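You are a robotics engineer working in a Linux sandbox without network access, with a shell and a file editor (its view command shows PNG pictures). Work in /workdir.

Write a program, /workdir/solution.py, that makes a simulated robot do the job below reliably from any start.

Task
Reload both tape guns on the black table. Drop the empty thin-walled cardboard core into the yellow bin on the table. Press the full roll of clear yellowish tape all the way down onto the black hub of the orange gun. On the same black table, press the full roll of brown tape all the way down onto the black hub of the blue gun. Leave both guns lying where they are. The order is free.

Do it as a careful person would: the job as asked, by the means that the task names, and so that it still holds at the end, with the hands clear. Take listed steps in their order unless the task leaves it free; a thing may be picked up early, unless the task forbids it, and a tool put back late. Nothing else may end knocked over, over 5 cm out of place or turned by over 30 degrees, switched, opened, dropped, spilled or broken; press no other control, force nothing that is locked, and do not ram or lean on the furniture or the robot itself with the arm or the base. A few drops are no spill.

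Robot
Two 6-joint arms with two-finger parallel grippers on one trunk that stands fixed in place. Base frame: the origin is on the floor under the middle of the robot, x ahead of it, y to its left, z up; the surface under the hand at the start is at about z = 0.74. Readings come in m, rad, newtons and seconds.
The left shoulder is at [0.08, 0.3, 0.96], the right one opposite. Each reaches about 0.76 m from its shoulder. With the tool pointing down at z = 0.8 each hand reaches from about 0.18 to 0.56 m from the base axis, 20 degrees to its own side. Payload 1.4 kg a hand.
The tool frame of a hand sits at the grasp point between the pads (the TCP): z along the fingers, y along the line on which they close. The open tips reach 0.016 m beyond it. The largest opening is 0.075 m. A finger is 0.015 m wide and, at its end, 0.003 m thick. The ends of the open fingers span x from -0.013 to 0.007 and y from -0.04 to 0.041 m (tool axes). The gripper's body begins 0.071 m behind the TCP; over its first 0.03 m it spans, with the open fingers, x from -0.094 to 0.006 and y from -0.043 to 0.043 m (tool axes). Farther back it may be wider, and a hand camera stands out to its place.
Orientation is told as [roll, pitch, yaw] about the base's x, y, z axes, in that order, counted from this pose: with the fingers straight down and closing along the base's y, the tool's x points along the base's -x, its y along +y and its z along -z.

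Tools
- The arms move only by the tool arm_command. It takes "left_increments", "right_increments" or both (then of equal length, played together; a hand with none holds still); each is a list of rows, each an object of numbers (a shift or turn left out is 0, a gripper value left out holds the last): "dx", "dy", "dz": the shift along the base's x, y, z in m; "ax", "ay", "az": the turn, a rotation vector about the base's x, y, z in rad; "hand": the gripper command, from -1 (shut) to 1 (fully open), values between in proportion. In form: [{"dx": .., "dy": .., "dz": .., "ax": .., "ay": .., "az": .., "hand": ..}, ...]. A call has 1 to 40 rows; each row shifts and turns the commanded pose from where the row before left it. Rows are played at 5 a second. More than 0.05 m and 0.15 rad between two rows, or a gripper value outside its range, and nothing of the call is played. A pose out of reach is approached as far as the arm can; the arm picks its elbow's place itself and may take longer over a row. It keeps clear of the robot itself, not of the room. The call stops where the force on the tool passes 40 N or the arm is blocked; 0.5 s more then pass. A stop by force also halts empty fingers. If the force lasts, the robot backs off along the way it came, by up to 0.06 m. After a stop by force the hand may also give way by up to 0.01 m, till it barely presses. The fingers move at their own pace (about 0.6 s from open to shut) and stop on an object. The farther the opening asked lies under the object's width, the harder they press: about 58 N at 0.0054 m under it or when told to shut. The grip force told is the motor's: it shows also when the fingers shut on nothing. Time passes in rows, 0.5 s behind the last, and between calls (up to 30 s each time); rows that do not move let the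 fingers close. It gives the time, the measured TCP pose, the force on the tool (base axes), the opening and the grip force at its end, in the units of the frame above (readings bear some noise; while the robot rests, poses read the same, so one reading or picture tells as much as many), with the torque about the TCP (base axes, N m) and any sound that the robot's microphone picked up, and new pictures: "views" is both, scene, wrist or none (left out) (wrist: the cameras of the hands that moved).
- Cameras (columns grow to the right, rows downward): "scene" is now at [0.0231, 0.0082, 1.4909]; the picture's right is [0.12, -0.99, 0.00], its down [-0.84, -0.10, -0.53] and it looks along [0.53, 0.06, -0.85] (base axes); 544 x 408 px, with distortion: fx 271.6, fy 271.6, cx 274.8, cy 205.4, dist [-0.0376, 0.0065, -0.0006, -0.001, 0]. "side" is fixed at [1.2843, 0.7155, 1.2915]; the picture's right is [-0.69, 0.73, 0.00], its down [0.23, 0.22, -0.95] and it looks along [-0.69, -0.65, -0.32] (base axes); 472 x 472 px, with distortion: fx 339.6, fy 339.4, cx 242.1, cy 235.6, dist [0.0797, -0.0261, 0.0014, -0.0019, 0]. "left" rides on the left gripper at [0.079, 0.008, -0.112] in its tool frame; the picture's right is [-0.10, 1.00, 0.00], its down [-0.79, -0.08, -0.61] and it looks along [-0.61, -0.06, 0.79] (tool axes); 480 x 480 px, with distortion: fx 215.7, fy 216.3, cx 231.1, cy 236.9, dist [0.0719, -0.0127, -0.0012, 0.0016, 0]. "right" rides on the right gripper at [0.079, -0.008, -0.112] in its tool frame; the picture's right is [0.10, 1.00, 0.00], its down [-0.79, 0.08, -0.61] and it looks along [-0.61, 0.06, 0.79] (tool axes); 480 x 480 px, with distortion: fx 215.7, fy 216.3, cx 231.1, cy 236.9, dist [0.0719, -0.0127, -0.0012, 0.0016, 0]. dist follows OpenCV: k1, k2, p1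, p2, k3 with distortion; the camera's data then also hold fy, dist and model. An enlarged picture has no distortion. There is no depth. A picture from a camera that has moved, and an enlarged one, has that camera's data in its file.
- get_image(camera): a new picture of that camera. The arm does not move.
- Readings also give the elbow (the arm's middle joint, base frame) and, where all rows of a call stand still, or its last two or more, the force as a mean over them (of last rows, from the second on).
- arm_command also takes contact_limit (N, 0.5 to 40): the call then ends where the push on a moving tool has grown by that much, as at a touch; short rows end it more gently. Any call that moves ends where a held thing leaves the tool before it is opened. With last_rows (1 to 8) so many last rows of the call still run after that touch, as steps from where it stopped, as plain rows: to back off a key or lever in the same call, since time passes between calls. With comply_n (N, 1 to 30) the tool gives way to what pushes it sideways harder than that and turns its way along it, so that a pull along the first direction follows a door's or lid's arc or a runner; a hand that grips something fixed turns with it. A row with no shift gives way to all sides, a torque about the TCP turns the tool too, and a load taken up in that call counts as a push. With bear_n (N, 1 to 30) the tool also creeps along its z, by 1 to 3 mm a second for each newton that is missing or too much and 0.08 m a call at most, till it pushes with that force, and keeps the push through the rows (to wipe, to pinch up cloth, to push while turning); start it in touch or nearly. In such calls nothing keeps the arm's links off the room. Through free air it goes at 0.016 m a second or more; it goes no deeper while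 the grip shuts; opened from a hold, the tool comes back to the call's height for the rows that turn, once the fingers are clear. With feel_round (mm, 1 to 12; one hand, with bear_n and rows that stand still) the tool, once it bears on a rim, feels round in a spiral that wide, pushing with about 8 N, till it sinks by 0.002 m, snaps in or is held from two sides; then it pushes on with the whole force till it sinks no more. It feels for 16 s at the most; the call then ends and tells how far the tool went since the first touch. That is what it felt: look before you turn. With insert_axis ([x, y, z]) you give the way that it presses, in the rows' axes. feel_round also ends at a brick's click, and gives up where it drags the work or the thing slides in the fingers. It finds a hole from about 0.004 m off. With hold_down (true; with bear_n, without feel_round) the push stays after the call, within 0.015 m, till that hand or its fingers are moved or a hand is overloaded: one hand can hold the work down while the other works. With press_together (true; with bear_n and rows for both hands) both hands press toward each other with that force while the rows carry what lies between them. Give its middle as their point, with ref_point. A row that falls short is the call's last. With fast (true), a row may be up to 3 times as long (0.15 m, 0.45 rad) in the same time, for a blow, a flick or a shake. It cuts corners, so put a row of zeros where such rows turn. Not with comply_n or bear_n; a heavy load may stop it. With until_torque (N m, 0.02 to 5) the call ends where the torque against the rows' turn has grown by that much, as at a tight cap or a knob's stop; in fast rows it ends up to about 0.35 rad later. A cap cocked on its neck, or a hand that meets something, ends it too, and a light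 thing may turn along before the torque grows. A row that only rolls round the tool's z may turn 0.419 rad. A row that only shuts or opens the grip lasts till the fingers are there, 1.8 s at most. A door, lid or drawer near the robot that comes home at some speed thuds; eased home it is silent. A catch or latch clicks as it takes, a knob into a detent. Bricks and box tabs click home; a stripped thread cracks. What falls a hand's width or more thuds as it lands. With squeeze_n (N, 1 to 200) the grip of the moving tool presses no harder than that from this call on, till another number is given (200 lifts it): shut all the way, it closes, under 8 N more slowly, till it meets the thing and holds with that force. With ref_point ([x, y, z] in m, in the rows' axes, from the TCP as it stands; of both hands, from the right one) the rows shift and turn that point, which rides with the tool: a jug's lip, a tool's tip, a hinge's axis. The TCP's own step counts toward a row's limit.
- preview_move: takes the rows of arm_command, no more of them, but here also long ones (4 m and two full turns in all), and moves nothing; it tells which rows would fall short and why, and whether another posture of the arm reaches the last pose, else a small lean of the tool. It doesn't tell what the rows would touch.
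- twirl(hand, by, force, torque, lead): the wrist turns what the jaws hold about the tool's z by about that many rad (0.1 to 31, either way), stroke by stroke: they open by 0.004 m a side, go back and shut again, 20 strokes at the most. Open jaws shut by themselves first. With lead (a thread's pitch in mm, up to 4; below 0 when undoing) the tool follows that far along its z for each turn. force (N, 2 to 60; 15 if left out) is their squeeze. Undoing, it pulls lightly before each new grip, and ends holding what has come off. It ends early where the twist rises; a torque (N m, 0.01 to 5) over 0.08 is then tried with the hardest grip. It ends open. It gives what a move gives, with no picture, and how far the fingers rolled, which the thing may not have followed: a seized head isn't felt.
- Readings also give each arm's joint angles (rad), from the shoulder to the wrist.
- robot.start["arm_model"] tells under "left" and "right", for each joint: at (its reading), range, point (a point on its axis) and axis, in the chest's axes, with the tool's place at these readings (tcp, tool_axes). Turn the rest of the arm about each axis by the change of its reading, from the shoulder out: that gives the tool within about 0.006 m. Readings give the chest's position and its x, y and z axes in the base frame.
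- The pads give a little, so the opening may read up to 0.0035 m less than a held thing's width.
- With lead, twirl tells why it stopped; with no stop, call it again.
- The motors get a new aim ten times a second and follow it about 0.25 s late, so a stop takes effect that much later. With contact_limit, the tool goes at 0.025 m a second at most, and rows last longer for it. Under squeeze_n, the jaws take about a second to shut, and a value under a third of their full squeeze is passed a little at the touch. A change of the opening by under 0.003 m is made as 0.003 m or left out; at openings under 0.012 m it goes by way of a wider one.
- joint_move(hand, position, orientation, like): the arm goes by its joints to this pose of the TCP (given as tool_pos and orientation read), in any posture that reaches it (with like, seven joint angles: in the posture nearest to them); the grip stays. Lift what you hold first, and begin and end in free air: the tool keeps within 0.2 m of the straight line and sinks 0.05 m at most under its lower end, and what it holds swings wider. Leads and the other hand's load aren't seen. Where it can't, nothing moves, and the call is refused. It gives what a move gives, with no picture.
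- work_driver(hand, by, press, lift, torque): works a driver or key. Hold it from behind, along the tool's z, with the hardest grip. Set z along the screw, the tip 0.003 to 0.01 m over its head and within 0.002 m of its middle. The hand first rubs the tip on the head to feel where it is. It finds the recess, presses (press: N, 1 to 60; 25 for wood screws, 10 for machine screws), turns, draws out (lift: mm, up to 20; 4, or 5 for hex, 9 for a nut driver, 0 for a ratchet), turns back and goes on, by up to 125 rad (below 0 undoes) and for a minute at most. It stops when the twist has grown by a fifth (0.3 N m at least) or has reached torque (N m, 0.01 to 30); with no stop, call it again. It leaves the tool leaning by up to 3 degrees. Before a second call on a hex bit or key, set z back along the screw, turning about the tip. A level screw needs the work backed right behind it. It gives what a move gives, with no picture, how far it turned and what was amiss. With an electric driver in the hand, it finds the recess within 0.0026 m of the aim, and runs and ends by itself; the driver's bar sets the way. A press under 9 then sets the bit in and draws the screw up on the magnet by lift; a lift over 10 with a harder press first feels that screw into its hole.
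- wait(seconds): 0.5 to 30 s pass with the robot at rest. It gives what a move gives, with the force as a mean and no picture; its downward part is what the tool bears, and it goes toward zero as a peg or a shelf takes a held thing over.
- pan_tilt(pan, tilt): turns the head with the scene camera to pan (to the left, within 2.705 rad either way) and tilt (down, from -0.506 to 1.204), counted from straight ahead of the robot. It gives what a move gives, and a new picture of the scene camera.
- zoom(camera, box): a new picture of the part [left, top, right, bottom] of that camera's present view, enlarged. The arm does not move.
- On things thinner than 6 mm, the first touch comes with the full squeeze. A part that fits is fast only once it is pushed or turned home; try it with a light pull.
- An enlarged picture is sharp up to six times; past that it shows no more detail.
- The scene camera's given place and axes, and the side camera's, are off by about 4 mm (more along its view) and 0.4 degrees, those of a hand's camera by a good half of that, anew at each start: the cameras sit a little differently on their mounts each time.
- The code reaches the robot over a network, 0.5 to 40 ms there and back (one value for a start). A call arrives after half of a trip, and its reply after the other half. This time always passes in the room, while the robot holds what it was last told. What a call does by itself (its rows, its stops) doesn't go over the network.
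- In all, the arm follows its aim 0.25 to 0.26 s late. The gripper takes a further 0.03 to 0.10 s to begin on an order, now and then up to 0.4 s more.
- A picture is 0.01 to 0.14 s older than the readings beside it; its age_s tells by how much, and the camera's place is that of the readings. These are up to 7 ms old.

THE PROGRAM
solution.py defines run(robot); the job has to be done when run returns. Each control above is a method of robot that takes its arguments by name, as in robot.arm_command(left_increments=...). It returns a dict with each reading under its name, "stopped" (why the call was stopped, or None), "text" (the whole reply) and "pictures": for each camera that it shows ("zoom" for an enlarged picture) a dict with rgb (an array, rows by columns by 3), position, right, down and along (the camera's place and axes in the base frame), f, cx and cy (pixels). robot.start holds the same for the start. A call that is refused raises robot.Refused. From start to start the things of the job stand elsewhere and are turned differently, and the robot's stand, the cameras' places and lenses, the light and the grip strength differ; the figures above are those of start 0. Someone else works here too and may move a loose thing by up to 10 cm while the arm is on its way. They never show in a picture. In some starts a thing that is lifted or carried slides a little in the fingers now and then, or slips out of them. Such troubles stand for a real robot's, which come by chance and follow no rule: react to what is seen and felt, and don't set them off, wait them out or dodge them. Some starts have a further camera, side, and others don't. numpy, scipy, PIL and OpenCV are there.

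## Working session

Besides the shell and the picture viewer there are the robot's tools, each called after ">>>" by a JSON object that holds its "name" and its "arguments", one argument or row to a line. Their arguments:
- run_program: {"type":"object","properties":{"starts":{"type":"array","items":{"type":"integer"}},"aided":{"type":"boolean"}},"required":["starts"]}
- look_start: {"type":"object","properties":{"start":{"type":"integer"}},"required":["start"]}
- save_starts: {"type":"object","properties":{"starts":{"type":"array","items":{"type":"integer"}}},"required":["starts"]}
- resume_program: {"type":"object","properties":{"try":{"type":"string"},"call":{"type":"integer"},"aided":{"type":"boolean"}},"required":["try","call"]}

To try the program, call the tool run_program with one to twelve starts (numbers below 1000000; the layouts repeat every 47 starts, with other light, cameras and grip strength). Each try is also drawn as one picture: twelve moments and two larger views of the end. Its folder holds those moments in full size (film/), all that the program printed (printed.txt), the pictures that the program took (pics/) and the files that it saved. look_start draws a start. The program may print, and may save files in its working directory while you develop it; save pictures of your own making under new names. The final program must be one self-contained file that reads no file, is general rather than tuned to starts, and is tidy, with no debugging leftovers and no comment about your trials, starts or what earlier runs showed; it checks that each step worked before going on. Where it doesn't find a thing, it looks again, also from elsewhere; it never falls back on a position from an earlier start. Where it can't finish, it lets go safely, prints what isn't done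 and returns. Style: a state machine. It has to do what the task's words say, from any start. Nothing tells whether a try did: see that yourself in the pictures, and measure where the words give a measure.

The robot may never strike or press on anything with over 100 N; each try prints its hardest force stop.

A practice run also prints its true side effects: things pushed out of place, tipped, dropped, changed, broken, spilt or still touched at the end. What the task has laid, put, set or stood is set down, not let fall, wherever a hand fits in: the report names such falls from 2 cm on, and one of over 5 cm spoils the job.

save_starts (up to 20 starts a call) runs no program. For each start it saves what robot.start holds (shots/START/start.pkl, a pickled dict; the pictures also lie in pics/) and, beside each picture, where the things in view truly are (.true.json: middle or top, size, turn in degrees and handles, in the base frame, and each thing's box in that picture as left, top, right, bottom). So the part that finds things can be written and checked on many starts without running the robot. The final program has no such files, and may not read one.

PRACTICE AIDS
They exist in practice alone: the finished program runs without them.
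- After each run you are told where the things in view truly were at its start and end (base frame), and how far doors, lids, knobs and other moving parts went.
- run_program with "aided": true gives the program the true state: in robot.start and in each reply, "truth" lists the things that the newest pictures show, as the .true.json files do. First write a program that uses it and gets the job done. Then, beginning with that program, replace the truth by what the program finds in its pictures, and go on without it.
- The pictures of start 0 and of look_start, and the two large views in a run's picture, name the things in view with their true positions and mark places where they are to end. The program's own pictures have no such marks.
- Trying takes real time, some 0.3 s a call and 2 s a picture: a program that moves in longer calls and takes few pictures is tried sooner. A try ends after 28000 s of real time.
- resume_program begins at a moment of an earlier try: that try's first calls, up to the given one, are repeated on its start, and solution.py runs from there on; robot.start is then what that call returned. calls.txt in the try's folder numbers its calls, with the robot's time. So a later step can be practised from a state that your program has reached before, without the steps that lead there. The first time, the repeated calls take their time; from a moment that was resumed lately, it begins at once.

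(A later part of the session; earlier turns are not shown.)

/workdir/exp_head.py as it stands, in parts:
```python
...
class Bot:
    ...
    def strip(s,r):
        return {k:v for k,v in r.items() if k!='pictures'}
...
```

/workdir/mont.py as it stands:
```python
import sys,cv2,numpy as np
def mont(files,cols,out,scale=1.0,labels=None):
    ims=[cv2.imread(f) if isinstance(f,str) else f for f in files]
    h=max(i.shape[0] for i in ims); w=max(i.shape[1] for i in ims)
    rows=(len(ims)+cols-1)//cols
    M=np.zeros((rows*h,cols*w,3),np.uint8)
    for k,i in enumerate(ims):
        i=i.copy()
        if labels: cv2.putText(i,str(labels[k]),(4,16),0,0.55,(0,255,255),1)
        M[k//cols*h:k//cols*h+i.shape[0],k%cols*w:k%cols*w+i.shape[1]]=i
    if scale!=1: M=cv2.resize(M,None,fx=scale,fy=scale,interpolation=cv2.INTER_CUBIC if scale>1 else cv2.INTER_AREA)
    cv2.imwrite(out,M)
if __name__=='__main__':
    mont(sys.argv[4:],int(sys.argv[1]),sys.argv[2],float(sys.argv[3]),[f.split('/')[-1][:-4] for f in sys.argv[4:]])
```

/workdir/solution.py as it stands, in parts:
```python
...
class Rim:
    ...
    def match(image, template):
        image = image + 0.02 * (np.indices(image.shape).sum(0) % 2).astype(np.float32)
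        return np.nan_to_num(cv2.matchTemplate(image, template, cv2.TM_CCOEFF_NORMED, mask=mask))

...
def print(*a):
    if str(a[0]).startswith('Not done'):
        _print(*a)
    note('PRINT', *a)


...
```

>>> {"name": "run_program", "arguments": {
  "starts": [1,2,5,6,9,12],
  "aided": true
}}

```text
start 1: the program ran to its end; ended at 143 s after 108 calls; force stops 0; side effects: none; picture: runs/018_start1/film.png
truly, at the start (base frame, m): empty tape core middle [0.279, -0.319, 0.776], turned -147.0 degrees; parts bin middle [0.704, -0.351, 0.802], turned -30.0 degrees; clear tape roll middle [0.425, -0.373, 0.776], turned -82.0 degrees; orange tape gun hub top [0.497, -0.078, 0.746], turned -90.0 degrees; brown tape stock roll middle [0.319, 0.35, 0.776], turned 164.0 degrees; clear tape end middle [0.414, -0.317, 0.776], turned to 0.0 degrees (shut 0.0, open 140.0); sixth clear tape length middle [0.471, -0.339, 0.776], turned to 0.0 degrees (shut 0.0, open 140.0); fifth clear tape length middle [0.481, -0.358, 0.776], turned to -0.0 degrees (shut 0.0, open 140.0); orange gun wiper middle [0.496, -0.196, 0.782], turned to 0.0 degrees (shut -20.0, open 50.0); blue gun brake knob middle [0.56, 0.17, 0.823], turned to 0.0 degrees (shut 0.0, open 180.0); orange gun roller middle [0.561, -0.176, 0.782], turned to -0.0 degrees (shut 0.0, open 360.0); blue gun hub spring middle [0.578, 0.201, 0.778], slid to -0.0 (shut 0.0, open 0.004); blue gun hub middle [0.56, 0.17, 0.777], turned to -0.1 degrees (shut 0.0, open 360.0); orange gun brake knob middle [0.497, -0.078, 0.823], turned to 0.0 degrees (shut 0.0, open 180.0); orange gun tape guide middle [0.588, -0.158, 0.786], turned to -0.2 degrees (shut 0.0, open 38.0); orange gun hub middle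 [0.497, -0.079, 0.777], turned to -0.0 degrees (shut 0.0, open 360.0)
truly, at the end (base frame, m): empty tape core middle [0.414, -0.176, 0.776], turned 152.0 degrees; parts bin middle [0.704, -0.351, 0.802], turned -30.0 degrees; clear tape roll middle [0.299, 0.028, 0.776], turned -165.0 degrees; orange tape gun hub top [0.497, -0.078, 0.747], turned -90.0 degrees; brown tape stock roll middle [0.523, 0.28, 0.776], turned -171.0 degrees
truly, parts that move: clear tape end turns from 0 (shut) to 140 (open) degrees: 0 at the start, 0 to 0 on the way, 0 at the end; sixth clear tape length turns from 0 (shut) to 140 (open) degrees: 0 at the start, 0 to 0 on the way, 0 at the end; fifth clear tape length turns from 0 (shut) to 140 (open) degrees: -0 at the start, -0 to -0 on the way, 0 at the end; orange gun wiper turns from -20 (shut) to 50 (open) degrees: 0 at the start, 0 to 0 on the way, -0 at the end; blue gun brake knob turns from 0 (shut) to 180 (open) degrees: 0 at the start, 0 to 0 on the way, 0 at the end; orange gun roller turns from 0 (shut) to 360 (open) degrees: -0 at the start, -0 to -0 on the way, -0 at the end; blue gun hub spring slides from 0 (shut) to 4 (open) mm: -0 at the start, -0 to -0 on the way, -0 at the end; blue gun hub turns from 0 (shut) to 360 (open) degrees: -0.1 at the start, -0.9 to -0.1 on the way, -0.9 at the end
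Not done: the empty core is not in the yellow bin.
Not done: the clear roll is not pressed home on the orange gun.
Not done: the brown roll is not pressed home on the blue gun.

start 2: the program ran to its end; ended at 199 s after 203 calls; force stops 0; side effects: spent core is still touched; picture: runs/018_start2/film.png
truly, at the start (base frame, m): empty tape core middle [0.285, -0.122, 0.776], turned -115.0 degrees; parts bin middle [0.804, -0.381, 0.802], turned 108.0 degrees; clear tape roll middle [0.541, -0.312, 0.776], turned -131.0 degrees; orange tape gun hub top [0.447, -0.078, 0.746], turned -90.0 degrees; brown tape stock roll middle [0.391, 0.465, 0.776], turned 111.0 degrees; blue tape gun hub top [0.51, 0.17, 0.747], turned -90.0 degrees; orange gun wiper middle [0.446, -0.196, 0.782], turned to 0.0 degrees (shut -20.0, open 50.0); first clear tape length middle [0.512, -0.362, 0.776], turned to -0.0 degrees (shut 0.0, open 140.0); blue gun brake knob middle [0.51, 0.17, 0.823], turned to 0.0 degrees (shut 0.0, open 180.0); orange gun roller middle [0.511, -0.176, 0.782], turned to -0.0 degrees (shut 0.0, open 360.0); blue gun hub spring middle [0.528, 0.201, 0.778], slid to -0.0 (shut 0.0, open 0.004); blue gun hub middle [0.51, 0.17, 0.777], turned to -0.1 degrees (shut 0.0, open 360.0); orange gun tape guide middle [0.538, -0.158, 0.786], turned to -0.2 degrees (shut 0.0, open 38.0); orange gun brake knob middle [0.447, -0.078, 0.823], turned to 0.0 degrees (shut 0.0, open 180.0); orange gun hub middle [0.447, -0.079, 0.777], turned to -0.0 degrees (shut 0.0, open 360.0); orange gun hub spring middle [0.465, -0.047, 0.778], slid to -0.0 (shut 0.0, open 0.004)
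truly, at the end (base frame, m): empty tape core middle [0.207, -0.219, 0.782], turned 166.0 degrees; parts bin middle [0.804, -0.381, 0.802], turned 108.0 degrees; clear tape roll middle [0.552, 0.013, 0.798], turned 179.0 degrees; orange tape gun hub top [0.45, -0.084, 0.767], turned -90.0 degrees; brown tape stock roll middle [0.408, 0.131, 0.776], turned 80.0 degrees; blue tape gun hub top [0.509, 0.173, 0.747], turned -91.0 degrees
truly, parts that move: orange gun wiper turns from -20 (shut) to 50 (open) degrees: 0 at the start, 0 to 0.1 on the way, -0 at the end; first clear tape length turns from 0 (shut) to 140 (open) degrees: -0 at the start, -0.1 to -0 on the way, -0 at the end; blue gun brake knob turns from 0 (shut) to 180 (open) degrees: 0 at the start, 0 to 0 on the way, 0 at the end; orange gun roller turns from 0 (shut) to 360 (open) degrees: -0 at the start, -0 to -0 on the way, -0 at the end; blue gun hub spring slides from 0 (shut) to 4 (open) mm: -0 at the start, -0 to -0 on the way, -0 at the end; blue gun hub turns from 0 (shut) to 360 (open) degrees: -0.1 at the start, -0.1 to -0.1 on the way, -0.1 at the end; orange gun tape guide turns from 0 (shut) to 38 (open) degrees: -0.2 at the start, -0.2 to -0.2 on the way, -0.2 at the end; orange gun brake knob turns from 0 (shut) to 180 (open) degrees: 0 at the start, 0 to 0 on the way, 0 at the end
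Not done: the clear roll is not pressed home on the orange gun.
Not done: the brown roll is not pressed home on the blue gun.

start 5: the program ran to its end; ended at 154 s after 151 calls; force stops 0; side effects: spent core is still touched; picture: runs/018_start5/film.png
truly, at the start (base frame, m): empty tape core middle [0.284, -0.124, 0.776], turned -167.0 degrees; parts bin middle [0.8, -0.38, 0.802], turned 165.0 degrees; clear tape roll middle [0.429, -0.341, 0.776], turned -5.0 degrees; orange tape gun hub top [0.447, -0.078, 0.746], turned -90.0 degrees; brown tape stock roll middle [0.376, 0.442, 0.776], turned -104.0 degrees; blue tape gun hub top [0.51, 0.17, 0.747], turned -90.0 degrees; seventh clear tape length middle [0.389, -0.3, 0.776], turned to 0.0 degrees (shut 0.0, open 140.0); sixth clear tape length middle [0.407, -0.288, 0.776], turned to 0.0 degrees (shut 0.0, open 140.0); eighth clear tape length middle [0.377, -0.317, 0.776], turned to 0.0 degrees (shut 0.0, open 140.0); clear tape end middle [0.372, -0.338, 0.776], turned to 0.0 degrees (shut 0.0, open 140.0); orange gun wiper middle [0.446, -0.196, 0.782], turned to 0.0 degrees (shut -20.0, open 50.0); blue gun brake knob middle [0.51, 0.17, 0.823], turned to 0.0 degrees (shut 0.0, open 180.0); orange gun roller middle [0.511, -0.176, 0.782], turned to -0.0 degrees (shut 0.0, open 360.0); blue gun hub middle [0.51, 0.17, 0.777], turned to -0.1 degrees (shut 0.0, open 360.0); orange gun tape guide middle [0.538, -0.158, 0.786], turned to -0.2 degrees (shut 0.0, open 38.0); orange gun brake knob middle [0.447, -0.078, 0.823], turned to 0.0 degrees (shut 0.0, open 180.0)
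truly, at the end (base frame, m): empty tape core middle [0.2, -0.178, 0.782], turned 180.0 degrees; parts bin middle [0.8, -0.38, 0.802], turned 165.0 degrees; clear tape roll middle [0.309, -0.169, 0.776], turned 66.0 degrees; orange tape gun hub top [0.465, -0.06, 0.767], turned -100.0 degrees; brown tape stock roll middle [0.395, 0.354, 0.798], turned 164.0 degrees; blue tape gun hub top [0.508, 0.165, 0.747], turned -87.0 degrees
truly, parts that move: seventh clear tape length turns from 0 (shut) to 140 (open) degrees: 0 at the start, 0 to 0 on the way, 0 at the end; sixth clear tape length turns from 0 (shut) to 140 (open) degrees: 0 at the start, 0 to 0 on the way, 0 at the end; eighth clear tape length turns from 0 (shut) to 140 (open) degrees: 0 at the start, 0 to 0 on the way, 0 at the end; clear tape end turns from 0 (shut) to 140 (open) degrees: 0 at the start, 0 to 0 on the way, 0 at the end; orange gun wiper turns from -20 (shut) to 50 (open) degrees: 0 at the start, -0.1 to 0 on the way, -0.1 at the end; blue gun brake knob turns from 0 (shut) to 180 (open) degrees: 0 at the start, 0 to 0 on the way, 0 at the end; orange gun roller turns from 0 (shut) to 360 (open) degrees: -0 at the start, -0 to -0 on the way, -0 at the end; blue gun hub turns from 0 (shut) to 360 (open) degrees: -0.1 at the start, -0.1 to 5.8 on the way, 5.8 at the end
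Not done: the clear roll is not pressed home on the orange gun.
Not done: the brown roll is not pressed home on the blue gun.

start 6: the program ran to its end; ended at 221 s after 232 calls; force stops 0; side effects: none; picture: runs/018_start6/film.png
truly, at the start (base frame, m): empty tape core middle [0.368, -0.288, 0.776], turned -113.0 degrees; parts bin middle [0.769, -0.384, 0.802], turned 102.0 degrees; clear tape roll middle [0.524, -0.491, 0.776], turned 168.0 degrees; orange tape gun hub top [0.497, -0.128, 0.746], turned -90.0 degrees; brown tape stock roll middle [0.338, 0.238, 0.776], turned -115.0 degrees; blue tape gun hub top [0.56, 0.12, 0.747], turned -90.0 degrees; orange gun wiper middle [0.496, -0.246, 0.782], turned to 0.0 degrees (shut -20.0, open 50.0); orange gun roller middle [0.561, -0.226, 0.782], turned to -0.0 degrees (shut 0.0, open 360.0); orange gun brake knob middle [0.497, -0.128, 0.823], turned to 0.0 degrees (shut 0.0, open 180.0); orange gun hub middle [0.497, -0.129, 0.777], turned to -0.0 degrees (shut 0.0, open 360.0); first clear tape length middle [0.467, -0.489, 0.776], turned to -0.0 degrees (shut 0.0, open 140.0); orange gun tape guide middle [0.588, -0.208, 0.786], turned to -0.2 degrees (shut 0.0, open 38.0); second clear tape length middle [0.47, -0.511, 0.776], turned to -0.0 degrees (shut 0.0, open 140.0); blue gun brake knob middle [0.56, 0.12, 0.823], turned to 0.0 degrees (shut 0.0, open 180.0); orange gun hub spring middle [0.515, -0.097, 0.778], slid to -0.0 (shut 0.0, open 0.004); blue gun hub spring middle [0.578, 0.151, 0.778], slid to -0.0 (shut 0.0, open 0.004)
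truly, at the end (base frame, m): empty tape core middle [0.578, -0.286, 0.776], turned -106.0 degrees; parts bin middle [0.769, -0.384, 0.802], turned 102.0 degrees; clear tape roll middle [0.325, -0.128, 0.798], turned -96.0 degrees; orange tape gun hub top [0.501, -0.126, 0.746], turned -92.0 degrees; brown tape stock roll middle [0.362, 0.286, 0.776], turned -170.0 degrees
truly, parts that move: orange gun wiper turns from -20 (shut) to 50 (open) degrees: 0 at the start, 0 to 0 on the way, 0 at the end; orange gun roller turns from 0 (shut) to 360 (open) degrees: -0 at the start, -0 to -0 on the way, -0 at the end; orange gun brake knob turns from 0 (shut) to 180 (open) degrees: 0 at the start, 0 to 0 on the way, 0 at the end; orange gun hub turns from 0 (shut) to 360 (open) degrees: -0 at the start, -0 to 0.1 on the way, 0.1 at the end; first clear tape length turns from 0 (shut) to 140 (open) degrees: -0 at the start, -0.1 to -0 on the way, -0 at the end; orange gun tape guide turns from 0 (shut) to 38 (open) degrees: -0.2 at the start, -0.2 to -0.2 on the way, -0.2 at the end; second clear tape length turns from 0 (shut) to 140 (open) degrees: -0 at the start, -0.1 to -0 on the way, -0 at the end; blue gun brake knob turns from 0 (shut) to 180 (open) degrees: 0 at the start, 0 to 0.2 on the way, 0.2 at the end
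Not done: the empty core is not in the yellow bin.
Not done: the clear roll is not pressed home on the orange gun.
Not done: the brown roll is not pressed home on the blue gun.

start 9: the program ran to its end; ended at 166 s after 183 calls; force stops 0; side effects: none; picture: runs/018_start9/film.png
truly, at the start (base frame, m): empty tape core middle [0.327, -0.269, 0.776], turned -10.0 degrees; parts bin middle [0.714, -0.393, 0.802], turned -3.0 degrees; clear tape roll middle [0.531, -0.355, 0.776], turned -131.0 degrees; orange tape gun hub top [0.447, -0.128, 0.746], turned -90.0 degrees; brown tape stock roll middle [0.343, 0.319, 0.776], turned -104.0 degrees; blue tape gun hub top [0.51, 0.12, 0.747], turned -90.0 degrees; orange gun wiper middle [0.446, -0.246, 0.782], turned to 0.0 degrees (shut -20.0, open 50.0); orange gun roller middle [0.511, -0.226, 0.782], turned to -0.0 degrees (shut 0.0, open 360.0); first clear tape length middle [0.502, -0.405, 0.776], turned to -0.0 degrees (shut 0.0, open 140.0); orange gun brake knob middle [0.447, -0.128, 0.823], turned to 0.0 degrees (shut 0.0, open 180.0); orange gun tape guide middle [0.538, -0.208, 0.786], turned to -0.2 degrees (shut 0.0, open 38.0); second clear tape length middle [0.522, -0.412, 0.776], turned to -0.0 degrees (shut 0.0, open 140.0); orange gun hub middle [0.447, -0.129, 0.777], turned to -0.0 degrees (shut 0.0, open 360.0); third clear tape length middle [0.544, -0.411, 0.776], turned to 0.0 degrees (shut 0.0, open 140.0); blue gun brake knob middle [0.51, 0.12, 0.823], turned to 0.0 degrees (shut 0.0, open 180.0); fourth clear tape length middle [0.563, -0.403, 0.776], turned to 0.0 degrees (shut 0.0, open 140.0)
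truly, at the end (base frame, m): empty tape core middle [0.447, -0.299, 0.783], turned 10.0 degrees; parts bin middle [0.714, -0.393, 0.802], turned -3.0 degrees; clear tape roll middle [0.227, 0.111, 0.798], turned 162.0 degrees; orange tape gun hub top [0.471, -0.133, 0.767], turned -91.0 degrees; brown tape stock roll middle [0.304, -0.019, 0.776], turned 12.0 degrees; blue tape gun hub top [0.514, 0.121, 0.747], turned -90.0 degrees
truly, parts that move: orange gun wiper turns from -20 (shut) to 50 (open) degrees: 0 at the start, 0 to 0.1 on the way, 0.1 at the end; orange gun roller turns from 0 (shut) to 360 (open) degrees: -0 at the start, -0 to -0 on the way, -0 at the end; first clear tape length turns from 0 (shut) to 140 (open) degrees: -0 at the start, -0.1 to -0 on the way, -0 at the end; orange gun brake knob turns from 0 (shut) to 180 (open) degrees: 0 at the start, 0 to 1 on the way, 1 at the end; orange gun tape guide turns from 0 (shut) to 38 (open) degrees: -0.2 at the start, -0.2 to -0.2 on the way, -0.2 at the end; second clear tape length turns from 0 (shut) to 140 (open) degrees: -0 at the start, -0 to -0 on the way, -0 at the end; orange gun hub turns from 0 (shut) to 360 (open) degrees: -0 at the start, -0 to 14.4 on the way, 14.4 at the end; third clear tape length turns from 0 (shut) to 140 (open) degrees: 0 at the start, 0 to 0 on the way, -0 at the end
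Not done: the clear roll is not pressed home on the orange gun.
Not done: the brown roll is not pressed home on the blue gun.

start 12: the program ran to its end; ended at 112 s after 89 calls; force stops 0; side effects: none; picture: runs/018_start12/film.png
truly, at the start (base frame, m): empty tape core middle [0.266, -0.125, 0.776], turned 64.0 degrees; parts bin middle [0.717, -0.407, 0.802], turned -5.0 degrees; clear tape roll middle [0.459, -0.438, 0.776], turned -73.0 degrees; orange tape gun hub top [0.497, -0.128, 0.746], turned -90.0 degrees; brown tape stock roll middle [0.43, 0.325, 0.776], turned -16.0 degrees; blue tape gun hub top [0.56, 0.12, 0.747], turned -90.0 degrees; clear tape end middle [0.44, -0.384, 0.776], turned to 0.0 degrees (shut 0.0, open 140.0); eighth clear tape length middle [0.461, -0.381, 0.776], turned to 0.0 degrees (shut 0.0, open 140.0); orange gun wiper middle [0.496, -0.246, 0.782], turned to 0.0 degrees (shut -20.0, open 50.0); seventh clear tape length middle [0.482, -0.385, 0.776], turned to 0.0 degrees (shut 0.0, open 140.0); orange gun brake knob middle [0.497, -0.128, 0.823], turned to 0.0 degrees (shut 0.0, open 180.0); orange gun roller middle [0.561, -0.226, 0.782], turned to -0.0 degrees (shut 0.0, open 360.0); orange gun hub middle [0.497, -0.129, 0.777], turned to -0.0 degrees (shut 0.0, open 360.0); orange gun tape guide middle [0.588, -0.208, 0.786], turned to -0.2 degrees (shut 0.0, open 38.0); blue gun brake knob middle [0.56, 0.12, 0.823], turned to 0.0 degrees (shut 0.0, open 180.0); orange gun hub spring middle [0.515, -0.097, 0.778], slid to -0.0 (shut 0.0, open 0.004)
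truly, at the end (base frame, m): empty tape core middle [0.367, -0.066, 0.776], turned 52.0 degrees; parts bin middle [0.717, -0.407, 0.802], turned -5.0 degrees; clear tape roll middle [0.339, -0.334, 0.776], turned -17.0 degrees; orange tape gun hub top [0.514, -0.114, 0.747], turned -94.0 degrees; brown tape stock roll middle [0.521, 0.315, 0.776], turned 46.0 degrees; blue tape gun hub top [0.556, 0.111, 0.746], turned -86.0 degrees; sixth clear tape length middle [0.298, -0.375, 0.776], turned to -0.0 degrees (shut 0.0, open 140.0); seventh clear tape length middle [0.286, -0.357, 0.776], turned to -0.0 degrees (shut 0.0, open 140.0); fifth clear tape length middle [0.315, -0.387, 0.776], turned to 0.0 degrees (shut 0.0, open 140.0)
truly, parts that move: clear tape end turns from 0 (shut) to 140 (open) degrees: 0 at the start, 0 to 0 on the way, 0 at the end; eighth clear tape length turns from 0 (shut) to 140 (open) degrees: 0 at the start, 0 to 0 on the way, 0 at the end; orange gun wiper turns from -20 (shut) to 50 (open) degrees: 0 at the start, 0 to 0 on the way, -0 at the end; seventh clear tape length turns from 0 (shut) to 140 (open) degrees: 0 at the start, 0 to 0 on the way, -0 at the end; orange gun brake knob turns from 0 (shut) to 180 (open) degrees: 0 at the start, 0 to 0 on the way, 0 at the end; orange gun roller turns from 0 (shut) to 360 (open) degrees: -0 at the start, -0 to -0 on the way, -0 at the end; orange gun hub turns from 0 (shut) to 360 (open) degrees: -0 at the start, -0.9 to -0 on the way, -0.9 at the end; orange gun tape guide turns from 0 (shut) to 38 (open) degrees: -0.2 at the start, -0.2 to -0.2 on the way, -0.2 at the end
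Not done: the empty core is not in the yellow bin.
Not done: the clear roll is not pressed home on the orange gun.
Not done: the brown roll is not pressed home on the blue gun.
```

```bash
cd /workdir; for s in 2 5 6 9; do grep FINAL runs/018_start$s/log.txt | cut -c1-220; ls runs/018_start$s/pics/*.png | tail -4 | tr '\n' ' '; echo; done; python3 mont.py 4 v/a.png 0.72 $(for s in 2 5 6 9; do ls runs/018_start$s/pics/*.png | tail -4; done)
```

```text
      # FINAL {'name': 'empty tape core', 'centre': [0.207, -0.219, 0.782], 'size': [0.084, 0.084, 0.072], 'yaw': 166.0, 'tilt': 90, 'foot_top_z': [0.729, 0.836]}
      # FINAL {'name': 'clear tape roll', 'centre': [0.552, 0.013, 0.798], 'size': [0.116, 0.116, 0.072], 'yaw': 179.0, 'tilt': 90, 'foot_top_z': [0.717, 0.879]}
      # FINAL {'name': 'brown tape stock roll', 'centre': [0.408, 0.131, 0.776], 'size': [0.112, 0.112, 0.072], 'yaw': 80.0, 'tilt': 0, 'foot_top_z': [0.74, 0.812]}
runs/018_start2/pics/215_scene.png runs/018_start2/pics/216_zoom.png runs/018_start2/pics/217_zoom.png runs/018_start2/pics/218_zoom.png 
      # FINAL {'name': 'empty tape core', 'centre': [0.2, -0.178, 0.782], 'size': [0.084, 0.084, 0.072], 'yaw': 180.0, 'tilt': 90, 'foot_top_z': [0.736, 0.829]}
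      # FINAL {'name': 'clear tape roll', 'centre': [0.309, -0.169, 0.776], 'size': [0.116, 0.116, 0.072], 'yaw': 66.0, 'tilt': 0, 'foot_top_z': [0.74, 0.812]}
      # FINAL {'name': 'brown tape stock roll', 'centre': [0.395, 0.354, 0.798], 'size': [0.112, 0.112, 0.072], 'yaw': 164.0, 'tilt': 90, 'foot_top_z': [0.727, 0.869]}
runs/018_start5/pics/161_scene.png runs/018_start5/pics/162_zoom.png runs/018_start5/pics/163_zoom.png runs/018_start5/pics/164_zoom.png 
      # FINAL {'name': 'empty tape core', 'centre': [0.578, -0.286, 0.776], 'size': [0.084, 0.084, 0.072], 'yaw': -106.0, 'tilt': 0, 'foot_top_z': [0.74, 0.812]}
      # FINAL {'name': 'clear tape roll', 'centre': [0.325, -0.128, 0.798], 'size': [0.116, 0.116, 0.072], 'yaw': -96.0, 'tilt': 90, 'foot_top_z': [0.734, 0.863]}
      # FINAL {'name': 'brown tape stock roll', 'centre': [0.362, 0.286, 0.776], 'size': [0.112, 0.112, 0.072], 'yaw': -170.0, 'tilt': 180, 'foot_top_z': [0.74, 0.812]}
runs/018_start6/pics/247_scene.png runs/018_start6/pics/248_zoom.png runs/018_start6/pics/249_zoom.png runs/018_start6/pics/250_zoom.png 
      # FINAL {'name': 'empty tape core', 'centre': [0.447, -0.299, 0.783], 'size': [0.084, 0.084, 0.072], 'yaw': 10.0, 'tilt': 90, 'foot_top_z': [0.731, 0.834]}
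      # FINAL {'name': 'clear tape roll', 'centre': [0.227, 0.111, 0.798], 'size': [0.116, 0.116, 0.072], 'yaw': 162.0, 'tilt': 90, 'foot_top_z': [0.718, 0.878]}
      # FINAL {'name': 'brown tape stock roll', 'centre': [0.304, -0.019, 0.776], 'size': [0.112, 0.112, 0.072], 'yaw': 12.0, 'tilt': 180, 'foot_top_z': [0.74, 0.812]}
runs/018_start9/pics/192_scene.png runs/018_start9/pics/193_zoom.png runs/018_start9/pics/194_zoom.png runs/018_start9/pics/195_zoom.png 
```

View /workdir/v/a.png

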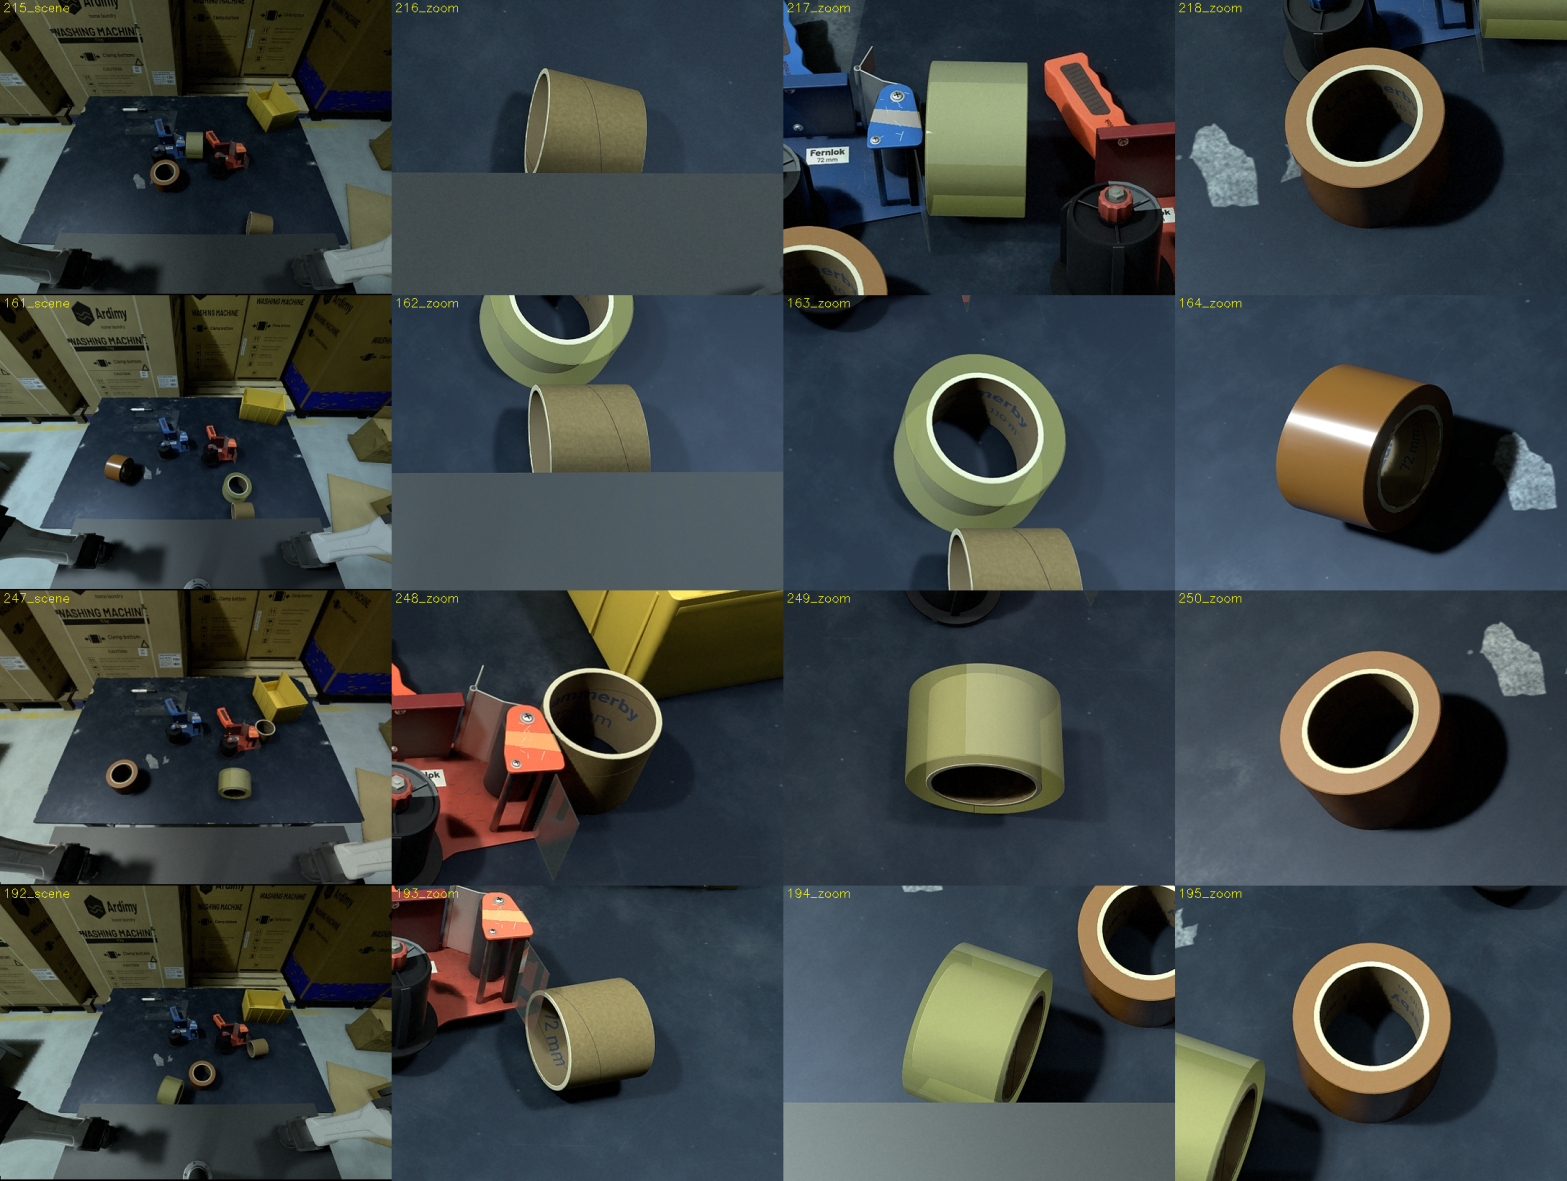

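```bash
cd /workdir; cat > build.py <<'E'
import glob,sys,re
parts=[open(f).read().strip('\n') for f in sorted(glob.glob('/workdir/src/[a-y]_*.py'))]
s='\n\n\n'.join(parts)+'\n'
if len(sys.argv)>1: s+=open(sys.argv[1]).read()
else: s=''.join(l for l in s.splitlines(True) if not re.match(r'\s*note\(',l))
open('/workdir/solution.py','w').write(s)
E
python3 build.py; python3 - <<'E'
import ast,re
s=open('/workdir/solution.py').read(); t=ast.parse(s)
names=[]
for n in ast.walk(t):
    if isinstance(n,(ast.FunctionDef,ast.ClassDef)): names.append(n.name)
for n in t.body:
    if isinstance(n,ast.Assign):
        for x in ast.walk(n.targets[0]):
            if isinstance(x,ast.Name): names.append(x.id)
    if isinstance(n,(ast.Import,ast.ImportFrom)): names+=[a.asname or a.name for a in n.names]
print([n for n in set(names) if len(re.findall(r'\b'+n+r'\b',s))<2])
print(sum(len(l)>120 for l in s.split('\n')), max(len(l) for l in s.split('\n')), s.count('\n'))
for i,l in enumerate(s.split('\n')):
    if len(l)>120: print(i+1,len(l),l.strip()[:70])
E
python3 -m pyflakes solution.py 2>&1 | head
```

```text
['grasp', 'choose', 'survey', 'approach', 'align', 'mount', 'recover']
19 145 1413
235 129 circles += [(TAPE_EDGE * out - TAPE_INSET * normal, True), (TAPE_EDGE 
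269 132 tilts = [normal] + ([*unit(normal + 0.5 * lean * spokes(normal, 6)), *
272 133 guesses = rim_guesses(view, places, tilt, sigma, 3, 3) + rim_guesses(v
275 125 if rim and rim.support >= (best.support if best else least) and np.lin
401 123 step = sum(abs(self.view.at_pixels(c, points + across[:, None]) - self
423 145 rough = [polish(lambda p: self.patch_score(p, self.yellow), np.array([
428 141 pose, score = polish(lambda p: self.edge_score(p, images[sigma], 1.5 *
495 132 links = np.array([self.upper, self.fore, self.link])[:, None] * (np.si
535 126 rings = [self.centre - depth * self.normal + (RADIUS[self.kind] - size
800 128 heights = [view.position[2] + x[0] + (tilt @ (rim.centre - view.positi
902 121 upper = joints[..., 0, None, :] + np.linspace(0, 1, 6)[:, None] * (joi
914 123 limbs = [joints[..., i, :] * (1 - s) + joints[..., i + 1, :] * s for i
928 131 position, axes = pose_for(load, rim.centre + np.multiply.outer(heights
946 124 return best_axes(arm, world, load, seat, [0.012, 0.06, 0.135], wall(lo
971 134 cost = np.where(room > 0.008, 100 * np.maximum(0.03 - room, 0), np.inf
1099 134 lengths = np.maximum(np.linalg.norm(np.diff(positions, axis=0), axis=1
1104 129 return list(zip(np.stack([np.interp(moments, times, p) for p in positi
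1248 121 and (world.bin if kind == "core" else GUN_OF[kind] in world.guns) and 
1362 126 for spot in sorted([self.errand.spot, *free_spots(self.world, self.kin
python3.13: No module named pyflakes
```

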